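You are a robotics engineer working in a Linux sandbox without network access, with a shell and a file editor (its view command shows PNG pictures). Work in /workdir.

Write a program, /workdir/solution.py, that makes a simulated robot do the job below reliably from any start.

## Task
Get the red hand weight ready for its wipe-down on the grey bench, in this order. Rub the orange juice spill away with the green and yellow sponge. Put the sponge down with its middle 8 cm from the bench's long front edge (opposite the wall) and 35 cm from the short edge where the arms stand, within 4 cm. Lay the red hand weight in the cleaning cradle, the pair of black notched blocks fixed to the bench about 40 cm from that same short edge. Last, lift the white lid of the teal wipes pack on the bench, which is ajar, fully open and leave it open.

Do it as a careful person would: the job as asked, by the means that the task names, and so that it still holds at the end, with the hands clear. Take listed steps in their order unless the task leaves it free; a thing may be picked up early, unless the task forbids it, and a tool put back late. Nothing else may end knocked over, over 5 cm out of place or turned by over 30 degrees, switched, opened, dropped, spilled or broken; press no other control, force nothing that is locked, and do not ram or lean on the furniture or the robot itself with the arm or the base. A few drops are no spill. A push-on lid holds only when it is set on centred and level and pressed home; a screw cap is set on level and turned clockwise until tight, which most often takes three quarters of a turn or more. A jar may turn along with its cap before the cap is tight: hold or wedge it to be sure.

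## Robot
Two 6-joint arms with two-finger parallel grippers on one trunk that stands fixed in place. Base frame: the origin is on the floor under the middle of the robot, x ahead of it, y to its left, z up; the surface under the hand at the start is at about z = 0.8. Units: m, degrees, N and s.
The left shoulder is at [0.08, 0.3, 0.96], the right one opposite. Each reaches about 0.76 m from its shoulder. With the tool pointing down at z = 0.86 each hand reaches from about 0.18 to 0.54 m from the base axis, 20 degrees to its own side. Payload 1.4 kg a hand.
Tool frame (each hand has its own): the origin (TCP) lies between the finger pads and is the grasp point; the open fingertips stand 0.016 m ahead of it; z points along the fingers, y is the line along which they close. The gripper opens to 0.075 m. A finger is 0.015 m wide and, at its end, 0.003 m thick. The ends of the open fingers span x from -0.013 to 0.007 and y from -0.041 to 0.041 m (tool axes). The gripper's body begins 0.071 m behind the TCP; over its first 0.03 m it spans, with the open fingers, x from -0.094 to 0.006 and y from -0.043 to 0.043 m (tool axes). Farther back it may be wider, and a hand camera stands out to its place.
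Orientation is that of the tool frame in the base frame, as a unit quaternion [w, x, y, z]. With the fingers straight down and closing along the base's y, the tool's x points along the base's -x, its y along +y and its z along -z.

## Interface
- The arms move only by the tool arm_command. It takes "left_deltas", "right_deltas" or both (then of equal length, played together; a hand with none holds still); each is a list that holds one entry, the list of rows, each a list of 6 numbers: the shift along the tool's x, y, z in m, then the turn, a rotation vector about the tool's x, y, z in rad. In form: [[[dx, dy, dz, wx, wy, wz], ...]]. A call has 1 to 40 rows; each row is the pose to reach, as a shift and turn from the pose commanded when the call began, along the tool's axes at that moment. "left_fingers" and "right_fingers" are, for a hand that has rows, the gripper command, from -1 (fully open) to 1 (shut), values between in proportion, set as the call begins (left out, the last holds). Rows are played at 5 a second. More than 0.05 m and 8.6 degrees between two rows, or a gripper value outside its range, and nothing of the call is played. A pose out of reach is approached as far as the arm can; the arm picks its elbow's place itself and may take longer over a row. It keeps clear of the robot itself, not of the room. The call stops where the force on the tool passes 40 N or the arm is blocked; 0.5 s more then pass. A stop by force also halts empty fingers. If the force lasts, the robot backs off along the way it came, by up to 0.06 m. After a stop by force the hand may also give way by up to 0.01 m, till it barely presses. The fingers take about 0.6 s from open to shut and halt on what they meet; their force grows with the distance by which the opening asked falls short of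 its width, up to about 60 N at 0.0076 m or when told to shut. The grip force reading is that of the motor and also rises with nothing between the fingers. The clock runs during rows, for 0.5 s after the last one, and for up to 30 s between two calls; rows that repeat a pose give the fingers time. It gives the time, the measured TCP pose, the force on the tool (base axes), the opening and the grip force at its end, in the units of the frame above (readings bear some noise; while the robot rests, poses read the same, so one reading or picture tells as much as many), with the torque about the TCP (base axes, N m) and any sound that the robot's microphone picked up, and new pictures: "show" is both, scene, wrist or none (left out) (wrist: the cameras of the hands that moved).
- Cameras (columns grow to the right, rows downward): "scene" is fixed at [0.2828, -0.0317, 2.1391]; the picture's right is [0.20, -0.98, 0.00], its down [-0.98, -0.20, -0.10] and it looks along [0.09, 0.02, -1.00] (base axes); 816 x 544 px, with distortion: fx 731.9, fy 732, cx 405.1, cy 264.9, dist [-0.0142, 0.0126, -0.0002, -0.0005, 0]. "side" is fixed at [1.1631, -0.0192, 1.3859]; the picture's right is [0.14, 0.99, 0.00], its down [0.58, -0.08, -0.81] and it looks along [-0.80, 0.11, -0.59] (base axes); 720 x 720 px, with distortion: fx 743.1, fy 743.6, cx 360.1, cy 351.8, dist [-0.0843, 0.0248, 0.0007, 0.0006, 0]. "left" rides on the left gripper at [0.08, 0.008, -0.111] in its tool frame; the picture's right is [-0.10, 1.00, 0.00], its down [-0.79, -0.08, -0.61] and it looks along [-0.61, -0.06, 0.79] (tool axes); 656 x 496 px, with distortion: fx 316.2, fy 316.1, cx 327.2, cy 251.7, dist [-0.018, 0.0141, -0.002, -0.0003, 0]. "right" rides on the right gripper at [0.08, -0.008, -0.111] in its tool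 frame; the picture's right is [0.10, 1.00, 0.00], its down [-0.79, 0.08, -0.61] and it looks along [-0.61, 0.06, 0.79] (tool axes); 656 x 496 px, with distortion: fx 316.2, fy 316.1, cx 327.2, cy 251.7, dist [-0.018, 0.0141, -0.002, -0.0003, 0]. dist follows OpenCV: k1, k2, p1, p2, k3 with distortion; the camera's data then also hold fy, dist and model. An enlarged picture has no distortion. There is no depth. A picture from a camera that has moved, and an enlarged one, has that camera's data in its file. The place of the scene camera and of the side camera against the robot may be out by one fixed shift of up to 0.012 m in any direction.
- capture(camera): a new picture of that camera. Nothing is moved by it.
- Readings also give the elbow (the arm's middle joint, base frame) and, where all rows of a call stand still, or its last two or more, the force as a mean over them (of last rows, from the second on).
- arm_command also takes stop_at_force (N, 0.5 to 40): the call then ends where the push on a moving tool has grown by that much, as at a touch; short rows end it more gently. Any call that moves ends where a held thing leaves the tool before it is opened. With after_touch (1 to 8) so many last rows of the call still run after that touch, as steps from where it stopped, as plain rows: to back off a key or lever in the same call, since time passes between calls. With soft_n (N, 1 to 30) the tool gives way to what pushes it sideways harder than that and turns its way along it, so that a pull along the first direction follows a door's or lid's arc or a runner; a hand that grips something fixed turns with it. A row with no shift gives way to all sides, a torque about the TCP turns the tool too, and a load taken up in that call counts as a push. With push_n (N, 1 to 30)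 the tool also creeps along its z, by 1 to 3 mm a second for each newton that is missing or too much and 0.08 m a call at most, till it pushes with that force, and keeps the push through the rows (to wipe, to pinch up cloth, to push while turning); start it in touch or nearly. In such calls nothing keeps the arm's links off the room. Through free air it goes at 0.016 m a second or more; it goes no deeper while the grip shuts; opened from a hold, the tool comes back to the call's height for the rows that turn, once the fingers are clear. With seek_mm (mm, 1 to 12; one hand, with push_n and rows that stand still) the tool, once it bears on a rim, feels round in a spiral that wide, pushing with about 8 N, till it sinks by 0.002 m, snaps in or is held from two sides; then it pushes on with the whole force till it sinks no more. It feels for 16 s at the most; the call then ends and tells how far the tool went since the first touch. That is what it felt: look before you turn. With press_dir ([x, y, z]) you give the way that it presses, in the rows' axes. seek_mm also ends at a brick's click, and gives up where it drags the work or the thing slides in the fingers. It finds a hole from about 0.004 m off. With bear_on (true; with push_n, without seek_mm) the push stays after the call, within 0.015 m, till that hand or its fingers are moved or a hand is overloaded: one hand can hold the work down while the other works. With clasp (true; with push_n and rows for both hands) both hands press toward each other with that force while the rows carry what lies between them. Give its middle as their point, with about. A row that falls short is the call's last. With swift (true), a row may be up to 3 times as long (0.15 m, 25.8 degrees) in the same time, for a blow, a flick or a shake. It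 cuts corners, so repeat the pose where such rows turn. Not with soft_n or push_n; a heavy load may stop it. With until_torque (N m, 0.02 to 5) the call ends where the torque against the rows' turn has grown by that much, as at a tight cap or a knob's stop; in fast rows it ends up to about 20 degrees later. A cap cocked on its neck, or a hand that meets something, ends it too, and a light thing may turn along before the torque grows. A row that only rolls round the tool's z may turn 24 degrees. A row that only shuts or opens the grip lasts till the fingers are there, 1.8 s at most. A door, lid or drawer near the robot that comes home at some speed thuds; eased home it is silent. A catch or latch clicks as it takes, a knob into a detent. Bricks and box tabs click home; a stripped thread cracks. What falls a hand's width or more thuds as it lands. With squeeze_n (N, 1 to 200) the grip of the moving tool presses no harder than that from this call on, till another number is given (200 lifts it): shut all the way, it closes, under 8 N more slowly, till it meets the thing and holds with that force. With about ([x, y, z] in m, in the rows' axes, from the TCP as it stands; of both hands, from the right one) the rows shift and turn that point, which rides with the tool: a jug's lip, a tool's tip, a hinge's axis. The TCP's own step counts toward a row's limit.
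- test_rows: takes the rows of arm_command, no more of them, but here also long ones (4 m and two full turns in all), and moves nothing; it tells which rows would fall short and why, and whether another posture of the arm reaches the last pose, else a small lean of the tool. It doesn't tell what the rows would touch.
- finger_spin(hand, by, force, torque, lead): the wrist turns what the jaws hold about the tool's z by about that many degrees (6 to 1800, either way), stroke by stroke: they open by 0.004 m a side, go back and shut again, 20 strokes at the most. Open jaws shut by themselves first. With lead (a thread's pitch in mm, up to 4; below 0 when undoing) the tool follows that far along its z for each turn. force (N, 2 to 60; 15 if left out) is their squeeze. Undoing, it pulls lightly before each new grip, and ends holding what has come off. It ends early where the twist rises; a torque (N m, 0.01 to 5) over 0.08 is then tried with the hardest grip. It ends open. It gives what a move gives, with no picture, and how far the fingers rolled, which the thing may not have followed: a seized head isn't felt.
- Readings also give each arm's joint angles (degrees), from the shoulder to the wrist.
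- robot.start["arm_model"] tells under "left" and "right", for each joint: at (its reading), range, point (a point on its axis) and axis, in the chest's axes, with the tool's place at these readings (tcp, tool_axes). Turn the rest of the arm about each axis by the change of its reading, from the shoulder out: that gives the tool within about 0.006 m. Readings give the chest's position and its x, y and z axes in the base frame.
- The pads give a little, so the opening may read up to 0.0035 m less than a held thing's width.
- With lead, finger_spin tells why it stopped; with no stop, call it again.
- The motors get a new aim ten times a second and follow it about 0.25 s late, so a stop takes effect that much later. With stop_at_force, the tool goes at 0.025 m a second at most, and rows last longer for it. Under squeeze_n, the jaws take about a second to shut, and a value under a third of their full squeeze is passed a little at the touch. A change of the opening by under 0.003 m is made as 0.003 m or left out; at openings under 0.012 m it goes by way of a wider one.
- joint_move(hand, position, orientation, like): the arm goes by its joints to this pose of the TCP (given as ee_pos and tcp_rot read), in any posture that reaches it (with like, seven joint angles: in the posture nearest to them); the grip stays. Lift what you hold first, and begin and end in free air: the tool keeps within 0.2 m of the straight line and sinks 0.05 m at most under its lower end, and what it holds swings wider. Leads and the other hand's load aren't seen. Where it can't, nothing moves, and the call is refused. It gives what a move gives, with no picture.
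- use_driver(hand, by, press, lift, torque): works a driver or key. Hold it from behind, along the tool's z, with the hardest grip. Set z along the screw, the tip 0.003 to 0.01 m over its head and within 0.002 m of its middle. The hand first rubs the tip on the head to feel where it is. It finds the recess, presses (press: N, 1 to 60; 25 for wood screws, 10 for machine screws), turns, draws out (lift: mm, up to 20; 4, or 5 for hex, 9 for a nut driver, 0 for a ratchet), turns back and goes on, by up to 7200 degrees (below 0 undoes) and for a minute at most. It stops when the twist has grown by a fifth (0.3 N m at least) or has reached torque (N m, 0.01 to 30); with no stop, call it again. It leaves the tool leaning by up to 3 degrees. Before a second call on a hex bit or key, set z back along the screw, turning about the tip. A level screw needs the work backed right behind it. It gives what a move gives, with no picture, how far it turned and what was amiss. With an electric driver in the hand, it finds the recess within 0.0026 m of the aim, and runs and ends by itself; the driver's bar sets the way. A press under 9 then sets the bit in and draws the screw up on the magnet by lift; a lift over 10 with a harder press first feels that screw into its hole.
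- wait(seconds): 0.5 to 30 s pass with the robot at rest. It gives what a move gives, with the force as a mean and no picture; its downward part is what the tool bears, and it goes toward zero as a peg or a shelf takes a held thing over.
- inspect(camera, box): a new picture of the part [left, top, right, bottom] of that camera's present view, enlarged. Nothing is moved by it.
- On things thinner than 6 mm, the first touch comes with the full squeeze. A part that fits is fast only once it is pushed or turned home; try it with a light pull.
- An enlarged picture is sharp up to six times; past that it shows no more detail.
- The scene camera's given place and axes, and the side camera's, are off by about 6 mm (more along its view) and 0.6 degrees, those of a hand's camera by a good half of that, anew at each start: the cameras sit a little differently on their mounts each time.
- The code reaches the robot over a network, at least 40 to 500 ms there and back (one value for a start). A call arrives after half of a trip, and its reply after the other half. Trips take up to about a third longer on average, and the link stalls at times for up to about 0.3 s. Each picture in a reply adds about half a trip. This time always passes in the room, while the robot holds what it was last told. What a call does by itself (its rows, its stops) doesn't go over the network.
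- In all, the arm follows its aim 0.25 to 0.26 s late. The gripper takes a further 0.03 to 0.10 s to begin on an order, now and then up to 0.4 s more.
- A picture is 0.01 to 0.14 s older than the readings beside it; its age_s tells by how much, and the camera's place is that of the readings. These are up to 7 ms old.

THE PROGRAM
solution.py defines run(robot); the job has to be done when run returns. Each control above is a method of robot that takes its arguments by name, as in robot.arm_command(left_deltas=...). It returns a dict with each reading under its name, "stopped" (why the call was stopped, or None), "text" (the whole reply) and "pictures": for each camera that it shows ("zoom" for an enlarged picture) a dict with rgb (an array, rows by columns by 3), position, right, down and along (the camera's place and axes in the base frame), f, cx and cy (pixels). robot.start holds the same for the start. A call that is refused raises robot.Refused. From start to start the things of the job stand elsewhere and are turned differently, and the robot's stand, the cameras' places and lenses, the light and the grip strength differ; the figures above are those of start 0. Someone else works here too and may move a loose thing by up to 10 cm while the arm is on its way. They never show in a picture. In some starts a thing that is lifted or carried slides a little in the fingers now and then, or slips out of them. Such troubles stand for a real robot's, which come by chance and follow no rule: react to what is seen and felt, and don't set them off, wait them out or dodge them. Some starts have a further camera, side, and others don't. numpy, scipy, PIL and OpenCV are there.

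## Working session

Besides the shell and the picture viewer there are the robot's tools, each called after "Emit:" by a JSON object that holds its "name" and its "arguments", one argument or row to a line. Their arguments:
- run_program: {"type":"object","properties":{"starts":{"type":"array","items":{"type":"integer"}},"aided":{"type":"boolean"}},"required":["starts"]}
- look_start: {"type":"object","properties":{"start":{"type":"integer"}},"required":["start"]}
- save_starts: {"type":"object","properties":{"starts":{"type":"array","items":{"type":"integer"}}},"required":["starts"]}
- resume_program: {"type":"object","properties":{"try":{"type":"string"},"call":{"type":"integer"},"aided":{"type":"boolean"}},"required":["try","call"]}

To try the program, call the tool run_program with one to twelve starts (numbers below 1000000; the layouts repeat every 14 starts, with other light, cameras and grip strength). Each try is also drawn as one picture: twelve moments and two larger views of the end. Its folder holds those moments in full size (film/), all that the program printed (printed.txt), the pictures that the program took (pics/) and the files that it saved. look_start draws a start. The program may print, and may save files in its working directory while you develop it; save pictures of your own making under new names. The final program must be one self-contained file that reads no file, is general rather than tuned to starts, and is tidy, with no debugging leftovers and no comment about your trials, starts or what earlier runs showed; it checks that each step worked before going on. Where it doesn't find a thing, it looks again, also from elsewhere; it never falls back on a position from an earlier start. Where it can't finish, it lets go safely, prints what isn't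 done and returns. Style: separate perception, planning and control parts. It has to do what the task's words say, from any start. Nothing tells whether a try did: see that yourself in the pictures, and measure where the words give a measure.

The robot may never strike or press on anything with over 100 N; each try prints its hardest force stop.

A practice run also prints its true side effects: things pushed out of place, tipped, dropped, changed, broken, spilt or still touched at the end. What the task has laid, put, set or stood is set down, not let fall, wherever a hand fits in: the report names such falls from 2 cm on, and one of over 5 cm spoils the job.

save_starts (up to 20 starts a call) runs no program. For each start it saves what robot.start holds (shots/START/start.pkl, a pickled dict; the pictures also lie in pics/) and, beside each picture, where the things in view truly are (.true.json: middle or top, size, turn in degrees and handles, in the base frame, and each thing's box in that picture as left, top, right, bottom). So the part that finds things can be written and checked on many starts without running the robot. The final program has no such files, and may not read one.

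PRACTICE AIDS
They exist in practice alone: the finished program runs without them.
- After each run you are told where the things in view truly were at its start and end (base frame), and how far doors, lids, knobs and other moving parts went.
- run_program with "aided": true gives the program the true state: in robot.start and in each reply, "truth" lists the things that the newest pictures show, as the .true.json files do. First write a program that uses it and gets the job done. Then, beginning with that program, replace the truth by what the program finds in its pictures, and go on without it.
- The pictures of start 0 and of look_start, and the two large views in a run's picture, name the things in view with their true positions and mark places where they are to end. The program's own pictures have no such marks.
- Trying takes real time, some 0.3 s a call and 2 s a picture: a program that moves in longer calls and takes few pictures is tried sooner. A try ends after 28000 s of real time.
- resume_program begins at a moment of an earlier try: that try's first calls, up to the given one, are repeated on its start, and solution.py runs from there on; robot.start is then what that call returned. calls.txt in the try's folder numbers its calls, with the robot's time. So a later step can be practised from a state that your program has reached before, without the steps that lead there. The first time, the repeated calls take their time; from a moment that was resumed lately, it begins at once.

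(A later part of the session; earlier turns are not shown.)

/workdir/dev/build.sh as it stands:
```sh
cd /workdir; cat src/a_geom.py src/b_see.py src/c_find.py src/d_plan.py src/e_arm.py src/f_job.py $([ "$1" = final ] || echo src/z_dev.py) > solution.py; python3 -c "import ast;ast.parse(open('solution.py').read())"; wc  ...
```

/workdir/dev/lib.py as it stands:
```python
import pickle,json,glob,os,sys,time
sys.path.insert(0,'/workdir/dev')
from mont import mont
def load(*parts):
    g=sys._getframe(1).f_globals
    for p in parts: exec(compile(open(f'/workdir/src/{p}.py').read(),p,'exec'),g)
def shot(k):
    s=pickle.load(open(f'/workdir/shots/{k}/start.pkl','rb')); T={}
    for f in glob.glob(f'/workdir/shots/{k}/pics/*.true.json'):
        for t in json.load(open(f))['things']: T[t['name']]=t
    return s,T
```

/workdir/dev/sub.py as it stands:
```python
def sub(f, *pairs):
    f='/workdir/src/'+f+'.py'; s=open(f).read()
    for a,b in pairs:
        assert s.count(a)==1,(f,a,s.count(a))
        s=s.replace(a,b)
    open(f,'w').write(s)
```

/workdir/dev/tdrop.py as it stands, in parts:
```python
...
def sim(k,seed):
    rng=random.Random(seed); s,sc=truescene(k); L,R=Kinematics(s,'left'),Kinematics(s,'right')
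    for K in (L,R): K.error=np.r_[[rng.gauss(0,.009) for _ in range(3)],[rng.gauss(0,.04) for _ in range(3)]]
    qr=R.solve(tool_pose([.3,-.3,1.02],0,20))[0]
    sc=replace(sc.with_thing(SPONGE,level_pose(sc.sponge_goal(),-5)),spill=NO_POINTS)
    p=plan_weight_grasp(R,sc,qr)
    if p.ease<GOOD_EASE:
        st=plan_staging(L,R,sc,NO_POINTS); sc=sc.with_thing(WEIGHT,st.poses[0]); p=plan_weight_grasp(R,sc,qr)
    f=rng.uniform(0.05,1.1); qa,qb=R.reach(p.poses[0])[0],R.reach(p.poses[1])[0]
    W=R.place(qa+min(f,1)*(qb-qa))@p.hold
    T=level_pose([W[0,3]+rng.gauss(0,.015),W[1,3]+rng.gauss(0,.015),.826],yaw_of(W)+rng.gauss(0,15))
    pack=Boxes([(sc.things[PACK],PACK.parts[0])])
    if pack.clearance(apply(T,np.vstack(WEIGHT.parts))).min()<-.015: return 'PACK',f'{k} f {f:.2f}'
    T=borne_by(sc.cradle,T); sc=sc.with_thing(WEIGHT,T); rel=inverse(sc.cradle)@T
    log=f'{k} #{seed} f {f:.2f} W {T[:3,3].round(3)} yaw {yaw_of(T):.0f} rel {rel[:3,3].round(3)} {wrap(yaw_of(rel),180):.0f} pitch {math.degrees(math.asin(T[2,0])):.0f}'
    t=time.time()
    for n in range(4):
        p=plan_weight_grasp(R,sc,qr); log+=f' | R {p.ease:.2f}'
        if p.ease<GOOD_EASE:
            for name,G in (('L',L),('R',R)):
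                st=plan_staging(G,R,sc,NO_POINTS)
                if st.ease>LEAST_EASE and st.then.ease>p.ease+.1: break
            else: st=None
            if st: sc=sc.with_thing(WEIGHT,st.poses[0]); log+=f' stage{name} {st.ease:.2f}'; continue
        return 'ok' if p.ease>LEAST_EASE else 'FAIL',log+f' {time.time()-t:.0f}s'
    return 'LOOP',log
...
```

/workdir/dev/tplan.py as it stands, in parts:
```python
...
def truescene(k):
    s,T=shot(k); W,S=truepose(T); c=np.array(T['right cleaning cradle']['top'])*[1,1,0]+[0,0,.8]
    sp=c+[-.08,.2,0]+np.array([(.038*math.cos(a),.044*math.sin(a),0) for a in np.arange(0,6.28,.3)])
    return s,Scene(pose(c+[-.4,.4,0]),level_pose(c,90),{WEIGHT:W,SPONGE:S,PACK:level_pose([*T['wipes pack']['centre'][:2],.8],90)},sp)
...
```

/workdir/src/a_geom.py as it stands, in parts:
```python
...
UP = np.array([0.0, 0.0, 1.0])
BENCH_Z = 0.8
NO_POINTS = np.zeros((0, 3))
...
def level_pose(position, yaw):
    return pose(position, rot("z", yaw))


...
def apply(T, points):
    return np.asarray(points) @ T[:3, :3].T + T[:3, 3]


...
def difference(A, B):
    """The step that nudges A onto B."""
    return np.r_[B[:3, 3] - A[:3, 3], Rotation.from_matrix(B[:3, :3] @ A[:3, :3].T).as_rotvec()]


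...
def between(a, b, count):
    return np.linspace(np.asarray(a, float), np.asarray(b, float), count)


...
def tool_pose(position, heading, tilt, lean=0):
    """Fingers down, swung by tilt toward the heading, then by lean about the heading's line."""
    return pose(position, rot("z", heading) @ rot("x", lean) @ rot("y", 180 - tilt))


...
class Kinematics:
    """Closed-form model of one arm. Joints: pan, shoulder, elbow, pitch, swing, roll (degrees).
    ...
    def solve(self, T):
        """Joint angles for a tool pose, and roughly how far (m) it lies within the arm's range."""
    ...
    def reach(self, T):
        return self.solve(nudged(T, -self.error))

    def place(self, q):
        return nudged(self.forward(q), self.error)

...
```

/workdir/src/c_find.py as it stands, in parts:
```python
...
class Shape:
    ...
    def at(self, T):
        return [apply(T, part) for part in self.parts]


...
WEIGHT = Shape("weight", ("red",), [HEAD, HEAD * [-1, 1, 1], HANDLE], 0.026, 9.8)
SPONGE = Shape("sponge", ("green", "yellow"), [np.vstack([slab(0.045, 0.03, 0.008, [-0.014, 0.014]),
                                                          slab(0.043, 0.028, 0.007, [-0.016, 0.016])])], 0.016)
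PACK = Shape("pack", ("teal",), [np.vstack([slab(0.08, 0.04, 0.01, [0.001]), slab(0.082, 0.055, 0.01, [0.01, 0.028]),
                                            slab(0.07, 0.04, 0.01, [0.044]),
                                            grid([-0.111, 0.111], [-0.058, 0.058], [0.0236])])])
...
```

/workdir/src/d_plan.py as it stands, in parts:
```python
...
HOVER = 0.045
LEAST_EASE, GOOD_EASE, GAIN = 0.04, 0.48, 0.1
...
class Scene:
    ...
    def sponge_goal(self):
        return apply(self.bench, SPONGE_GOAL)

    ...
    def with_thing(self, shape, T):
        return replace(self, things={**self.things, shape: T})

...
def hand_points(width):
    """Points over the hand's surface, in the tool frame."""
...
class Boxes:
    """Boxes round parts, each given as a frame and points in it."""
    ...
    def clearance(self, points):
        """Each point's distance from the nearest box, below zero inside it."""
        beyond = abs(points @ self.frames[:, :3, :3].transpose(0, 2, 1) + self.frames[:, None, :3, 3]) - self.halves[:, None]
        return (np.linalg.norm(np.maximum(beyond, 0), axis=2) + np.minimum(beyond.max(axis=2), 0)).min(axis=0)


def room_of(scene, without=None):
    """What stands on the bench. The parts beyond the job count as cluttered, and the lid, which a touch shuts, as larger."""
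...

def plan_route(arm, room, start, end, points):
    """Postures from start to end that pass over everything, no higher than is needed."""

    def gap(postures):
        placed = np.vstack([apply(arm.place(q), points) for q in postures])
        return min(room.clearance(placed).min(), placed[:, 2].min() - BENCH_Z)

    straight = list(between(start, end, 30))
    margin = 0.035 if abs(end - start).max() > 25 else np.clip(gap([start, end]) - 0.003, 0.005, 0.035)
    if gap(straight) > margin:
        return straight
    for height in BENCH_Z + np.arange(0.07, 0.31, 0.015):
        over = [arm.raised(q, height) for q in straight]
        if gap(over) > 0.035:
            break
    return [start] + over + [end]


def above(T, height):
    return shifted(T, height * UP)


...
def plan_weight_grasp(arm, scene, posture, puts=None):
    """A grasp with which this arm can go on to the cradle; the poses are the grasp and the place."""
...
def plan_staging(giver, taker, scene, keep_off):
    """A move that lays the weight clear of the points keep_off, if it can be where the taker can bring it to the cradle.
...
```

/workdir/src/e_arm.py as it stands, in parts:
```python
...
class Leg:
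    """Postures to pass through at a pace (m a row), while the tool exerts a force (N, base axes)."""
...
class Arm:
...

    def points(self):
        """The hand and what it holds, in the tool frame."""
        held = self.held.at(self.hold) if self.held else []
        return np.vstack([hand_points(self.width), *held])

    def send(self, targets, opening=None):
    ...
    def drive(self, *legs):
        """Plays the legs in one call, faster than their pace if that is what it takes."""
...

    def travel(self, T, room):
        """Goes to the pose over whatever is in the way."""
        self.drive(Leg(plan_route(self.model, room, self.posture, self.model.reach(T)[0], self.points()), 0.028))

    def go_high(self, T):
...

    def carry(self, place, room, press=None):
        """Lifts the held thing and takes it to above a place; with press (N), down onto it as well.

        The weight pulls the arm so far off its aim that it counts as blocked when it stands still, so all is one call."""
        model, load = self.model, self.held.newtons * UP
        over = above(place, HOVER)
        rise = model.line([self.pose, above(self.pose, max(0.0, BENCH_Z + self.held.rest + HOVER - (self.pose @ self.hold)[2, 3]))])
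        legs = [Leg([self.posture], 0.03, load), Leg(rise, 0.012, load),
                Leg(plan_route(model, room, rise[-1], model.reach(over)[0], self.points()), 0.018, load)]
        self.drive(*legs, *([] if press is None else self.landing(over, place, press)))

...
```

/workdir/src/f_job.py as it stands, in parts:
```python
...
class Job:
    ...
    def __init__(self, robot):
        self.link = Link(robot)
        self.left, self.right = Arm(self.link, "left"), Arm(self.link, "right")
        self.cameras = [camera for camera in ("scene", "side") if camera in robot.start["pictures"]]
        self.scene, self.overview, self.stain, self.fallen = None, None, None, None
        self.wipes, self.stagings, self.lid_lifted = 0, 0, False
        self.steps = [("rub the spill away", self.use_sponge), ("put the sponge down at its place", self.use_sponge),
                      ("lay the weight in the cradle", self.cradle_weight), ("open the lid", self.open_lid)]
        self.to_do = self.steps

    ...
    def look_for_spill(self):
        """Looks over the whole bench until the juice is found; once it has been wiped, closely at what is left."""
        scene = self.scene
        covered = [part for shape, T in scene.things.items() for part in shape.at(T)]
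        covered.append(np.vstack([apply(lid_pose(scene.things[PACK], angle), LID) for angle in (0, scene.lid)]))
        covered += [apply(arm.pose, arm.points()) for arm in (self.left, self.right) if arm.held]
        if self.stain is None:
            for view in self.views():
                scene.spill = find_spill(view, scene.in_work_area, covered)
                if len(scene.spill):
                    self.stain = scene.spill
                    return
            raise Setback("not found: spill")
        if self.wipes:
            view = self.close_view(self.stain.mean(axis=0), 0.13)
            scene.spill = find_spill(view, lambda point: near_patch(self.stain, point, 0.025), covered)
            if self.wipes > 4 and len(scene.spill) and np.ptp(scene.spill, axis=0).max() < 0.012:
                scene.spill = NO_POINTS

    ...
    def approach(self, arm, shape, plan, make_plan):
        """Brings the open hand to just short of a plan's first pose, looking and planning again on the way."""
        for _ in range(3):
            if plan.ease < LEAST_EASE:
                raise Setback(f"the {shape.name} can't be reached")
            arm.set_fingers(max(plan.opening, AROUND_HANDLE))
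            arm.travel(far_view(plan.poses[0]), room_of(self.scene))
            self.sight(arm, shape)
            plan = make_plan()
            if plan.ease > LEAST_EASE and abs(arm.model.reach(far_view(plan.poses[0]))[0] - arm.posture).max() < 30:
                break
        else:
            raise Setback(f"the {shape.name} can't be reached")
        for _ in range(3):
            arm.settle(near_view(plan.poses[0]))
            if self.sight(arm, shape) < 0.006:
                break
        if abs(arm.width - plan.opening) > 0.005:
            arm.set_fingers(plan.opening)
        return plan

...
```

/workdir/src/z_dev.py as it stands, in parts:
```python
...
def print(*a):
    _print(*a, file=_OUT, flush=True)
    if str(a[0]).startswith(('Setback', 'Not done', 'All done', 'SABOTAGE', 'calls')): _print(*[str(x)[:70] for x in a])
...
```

```bash
cd /workdir/dev; cat > /tmp/t2.py <<'E'
import sys; sys.path.insert(0,'/workdir/dev')
from tplan import *
def run(k):
    s,sc=truescene(k); L,R=Kinematics(s,'left'),Kinematics(s,'right')
    qr=R.solve(tool_pose([.3,-.3,1.02],0,20))[0]
    sc=replace(sc.with_thing(SPONGE,level_pose(sc.sponge_goal(),-5)),spill=NO_POINTS)
    p=plan_weight_grasp(R,sc,qr)
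    if p.ease<GOOD_EASE:
        st=plan_staging(L,R,sc,NO_POINTS); sc=sc.with_thing(WEIGHT,st.poses[0]); p=plan_weight_grasp(R,sc,qr)
    qa,qb=[R.reach(above(T,HOVER))[0] for T in p.poses]
    pack=Boxes([(sc.things[PACK],PACK.parts[0])]); sp=Boxes([(sc.things[SPONGE],SPONGE.parts[0])])
    o=f'{k} {qa.round()} {qb.round()} '
    body=np.vstack(WEIGHT.parts)
    for ex in ([1]*6,[2,1,1,1,1,1],[3,1,1,1,1,1],[2,.5,.5,.5,1,1],[2,.5,.5,.5,2,2],[2,.5,.5,.5,.5,.5]):
        t=np.linspace(0,1,30)[:,None]**np.array(ex); qs=qa+t*(qb-qa)
        pts=[apply(R.place(q)@p.hold,body) for q in qs]
        z=min(x[:,2].min() for x in pts)-.8
        c=np.array([pack.clearance(x*[1,1,0]+[0,0,.82]).min() for x in pts]); d=min(sp.clearance(x*[1,1,0]+[0,0,.82]).min() for x in pts)
        o+=f'| {c.min()*1000:.0f} {(c<0).mean():.1f} s{d*1000:.0f} z{z*1000:.0f} '
    return o
from multiprocessing import Pool
with Pool(2) as pool:
    for r in pool.map(run,range(14)): print(r)
E
OMP_NUM_THREADS=1 python3 /tmp/t2.py
```

```text
0 [54. 55. 54. 39. 24. 62.] [ 19.  58.  57.  17. -22. -74.] | -19 0.3 s74 z19 | -19 0.2 s53 z19 | -12 0.1 s39 z19 | -13 0.2 s40 z14 | -14 0.1 s46 z11 | -5 0.1 s32 z19 
1 [ 54.  47.  68.  31. -14.   1.] [ 19.  58.  57.  17. -22. -74.] | -19 0.3 s66 z26 | -12 0.1 s47 z26 | -1 0.0 s40 z26 | -2 0.0 s36 z20 | -9 0.1 s36 z16 | 7 0.0 s36 z26 
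2 [ 51.  60.  41.  56.   3. -44.] [ 20.  64.  52.  14.  31. 103.] | -18 0.5 s73 z-14 | 16 0.0 s55 z-14 | 16 0.0 s48 z-14 | 16 0.0 s35 z-22 | 15 0.0 s31 z-28 | 16 0.0 s44 z-14 
3 [ 49.  43.  75.  29. -17.  -4.] [ 14.  58.  54.  26. -26. -77.] | -19 0.2 s54 z30 | -1 0.0 s35 z30 | 12 0.0 s28 z30 | 9 0.0 s22 z25 | -0 0.0 s23 z22 | 23 0.0 s24 z30 
4 [52. 52. 60. 32.  3. 24.] [ 14.  58.  54.  26. -26. -77.] | -9 0.2 s33 z28 | 6 0.0 s18 z28 | 18 0.0 s14 z28 | 10 0.0 s12 z24 | 1 0.0 s18 z20 | 27 0.0 s13 z28 
5 [ 48.  51.  61.  33. -12.   4.] [ 18.  67.  46.  11. -20. -78.] | -19 0.4 s79 z19 | -18 0.3 s50 z19 | -4 0.1 s39 z19 | -3 0.1 s33 z11 | -8 0.1 s35 z5 | 2 0.0 s32 z19 
6 [ 51.  54.  52.  54.  -5. -75.] [ 18.  66.  45.  23.  24. 103.] | -19 0.6 s90 z-15 | 7 0.0 s66 z-15 | 15 0.0 s56 z-15 | 20 0.0 s43 z-22 | -12 0.2 s40 z-27 | 18 0.0 s51 z-15 
7 [ 55.  40.  79.  26. -15. -41.] [ 14.  58.  54.  26. -26. -77.] | -10 0.1 s48 z42 | 17 0.0 s31 z42 | 32 0.0 s25 z42 | 31 0.0 s20 z38 | 20 0.0 s19 z34 | 40 0.0 s22 z42 
8 [ 55.  50.  59.  56.  -2. -59.] [13. 61. 55. 17. 20. 99.] | 2 0.0 s71 z-13 | 58 0.0 s45 z-13 | 58 0.0 s35 z-13 | 58 0.0 s21 z-20 | 36 0.0 s23 z-25 | 58 0.0 s29 z-13 
9 [40. 48. 61. 56. -3. 41.] [ 16.  60.  48.  36.  -0. -77.] | -19 0.3 s81 z10 | -19 0.3 s59 z10 | -17 0.2 s44 z10 | -7 0.1 s35 z3 | -6 0.1 s34 z-1 | -12 0.2 s37 z10 
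10 [ 48.  51.  61.  33. -12.   4.] [ 18.  67.  46.  11. -20. -78.] | -19 0.4 s79 z19 | -18 0.3 s50 z19 | -4 0.1 s39 z19 | -3 0.1 s33 z11 | -8 0.1 s35 z5 | 2 0.0 s33 z19 
11 [ 48.  51.  61.  33. -12.   4.] [ 18.  67.  46.  11. -20. -78.] | -19 0.4 s79 z19 | -18 0.3 s50 z19 | -4 0.1 s39 z19 | -3 0.1 s33 z11 | -8 0.1 s35 z5 | 2 0.0 s33 z19 
12 [45. 50. 59. 53. -2. 35.] [ 19.  66.  46.  17.   0. -78.] | -19 0.4 s96 z-1 | -19 0.4 s64 z-1 | -17 0.3 s47 z-1 | -9 0.1 s36 z-11 | -4 0.1 s36 z-16 | -9 0.2 s36 z-1 
13 [ 50.  45.  71.  35. -24. -57.] [  9.  55.  58.  27. -30. -82.] | 21 0.0 s27 z41 | 47 0.0 s13 z41 | 60 0.0 s10 z41 | 60 0.0 s4 z38 | 51 0.0 s4 z35 | 67 0.0 s6 z41 
```

```bash
cd /workdir/dev; python3 - <<'E'
from sub import sub
sub('d_plan',
('''def plan_route(arm, room, start, end, points):
    """Postures from start to end that pass over everything, no higher than is needed."""

''','''def plan_swing(arm, scene, start, end, load):
    """Postures from start to end, with the pan early or late so that the load's points go round the pack."""
    pack, shares = Boxes([(scene.things[PACK], PACK.parts[0])]), np.linspace(0, 1, 40)[:, None]

    def gaps(path):
        shadow = np.vstack([apply(arm.place(q), load) for q in path]) * [1, 1, 0] + (BENCH_Z + 0.02) * UP
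        return np.minimum(pack.clearance(shadow), 0.01).sum()

    return max((start + (end - start) * shares ** [power, 1, 1, 1, 1, 1] for power in (1, 2, 4, 6, 0.5, 0.25)), key=gaps)


def plan_route(arm, scene, start, end, points, load=NO_POINTS):
    """Postures from start to end that pass over everything, no higher than is needed."""
    room, low = room_of(scene), list(plan_swing(arm, scene, start, end, load))

'''),
('''    straight = list(between(start, end, 30))
''',''),
('''    if gap(straight) > margin:
        return straight
''','''    if gap(low) > margin:
        return low
'''),
("for q in straight]","for q in low]"))
sub('e_arm',
('''    def points(self):
        """The hand and what it holds, in the tool frame."""
        held = self.held.at(self.hold) if self.held else []
        return np.vstack([hand_points(self.width), *held])
''','''    def load_points(self):
        """What the hand holds, in the tool frame."""
        return np.vstack(self.held.at(self.hold)) if self.held else NO_POINTS
'''),
('''    def travel(self, T, room):
        """Goes to the pose over whatever is in the way."""
        self.drive(Leg(plan_route(self.model, room, self.posture, self.model.reach(T)[0], self.points()), 0.028))
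''','''    def route(self, scene, start, T):
        return plan_route(self.model, scene, start, self.model.reach(T)[0], hand_points(self.width), self.load_points())

    def travel(self, T, scene):
        """Goes to the pose over whatever is in the way."""
        self.drive(Leg(self.route(scene, self.posture, T), 0.028))
'''),
("def carry(self, place, room, press=None):","def carry(self, place, scene, press=None):"),
('''        legs = [Leg([self.posture], 0.03, load), Leg(rise, 0.012, load),
                Leg(plan_route(model, room, rise[-1], model.reach(over)[0], self.points()), 0.018, load)]
''','''        legs = [Leg([self.posture], 0.03, load), Leg(rise, 0.012, load), Leg(self.route(scene, rise[-1], over), 0.018, load)]
'''))
sub('d_plan',("def plan_route(arm, scene, start, end, points, load=NO_POINTS):","def plan_route(arm, scene, start, end, hand, load):"),
("    room, low = room_of(scene), list(plan_swing(arm, scene, start, end, load))","    room, points, low = room_of(scene), np.vstack([hand, load]), list(plan_swing(arm, scene, start, end, load))"))
s=open('/workdir/src/f_job.py').read()
s=s.replace("room_of(self.scene)","self.scene").replace("[apply(arm.pose, arm.points()) for arm in (self.left, self.right) if arm.held]","[apply(arm.pose, np.vstack([hand_points(arm.width), arm.load_points()]))\n                    for arm in (self.left, self.right) if arm.held]")
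open('/workdir/src/f_job.py','w').write(s)
s=open('/workdir/dev/tdrop.py').read()
s=s.replace("W=R.place(qa+min(f,1)*(qb-qa))@p.hold","""path=plan_swing(R,sc,qa,qb,np.vstack(WEIGHT.at(p.hold))); Ws=[R.place(q)@p.hold for q in path]
    d=np.r_[0,np.cumsum([max(np.linalg.norm(difference(a,b)[:3]),np.linalg.norm(difference(a,b)[3:])/5) for a,b in zip(Ws,Ws[1:])])]
    W=Ws[int(abs(d/d[-1]-f).argmin())]""").replace("st.ease>LEAST_EASE and st.then.ease>p.ease+.1","st.ease>max(LEAST_EASE,p.ease+.1) and st.then.ease>=p.ease+.1")
open('/workdir/dev/tdrop.py','w').write(s)
E
grep -n "\.points()" ../src/[a-f]*.py; time OMP_NUM_THREADS=1 python3 tdrop.py "range(0,140)"
```

```text
FAIL 1 #1 f 0.85 W [ 0.67  -0.007  0.83 ] yaw -88 rel [0.053 0.01  0.03 ] 2 pitch -3 | R -inf 1s
FAIL 10 #10 f 1.10 W [ 0.759 -0.052  0.842] yaw 78 rel [ 0.008 -0.029  0.042] -12 pitch 3 | R -inf 0s
FAIL 2 #16 f 0.83 W [0.671 0.003 0.837] yaw -57 rel [0.113 0.059 0.037] 33 pitch 7 | R -inf 0s
FAIL 11 #53 f 0.83 W [0.683 0.05  0.833] yaw 102 rel [0.11  0.047 0.033] 12 pitch -5 | R -inf 0s
FAIL 3 #59 f 0.85 W [ 0.647 -0.055  0.827] yaw 75 rel [0.055 0.033 0.027] -15 pitch 1 | R -inf 0s
FAIL 6 #76 f 0.88 W [ 0.716 -0.027  0.826] yaw -94 rel [0.083 0.014 0.026] -4 pitch 0 | R -inf 0s
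FAIL 9 #79 f 0.92 W [ 0.647 -0.101  0.828] yaw -97 rel [0.059 0.033 0.028] -7 pitch -1 | R -inf 1s
FAIL 6 #90 f 0.82 W [0.682 0.026 0.831] yaw -37 rel [0.136 0.048 0.031] 53 pitch 3 | R 0.00 0s
FAIL 7 #119 f 0.90 W [ 0.666 -0.05   0.826] yaw -97 rel [0.06  0.014 0.026] -7 pitch 0 | R -inf 2s
Counter({'ok': 131, 'FAIL': 9}) 50 0
real	6m35.382s
user	10m27.687s
sys	0m1.116s
```

```bash
cd /workdir; sh dev/build.sh
```

```text
1600 solution.py
```

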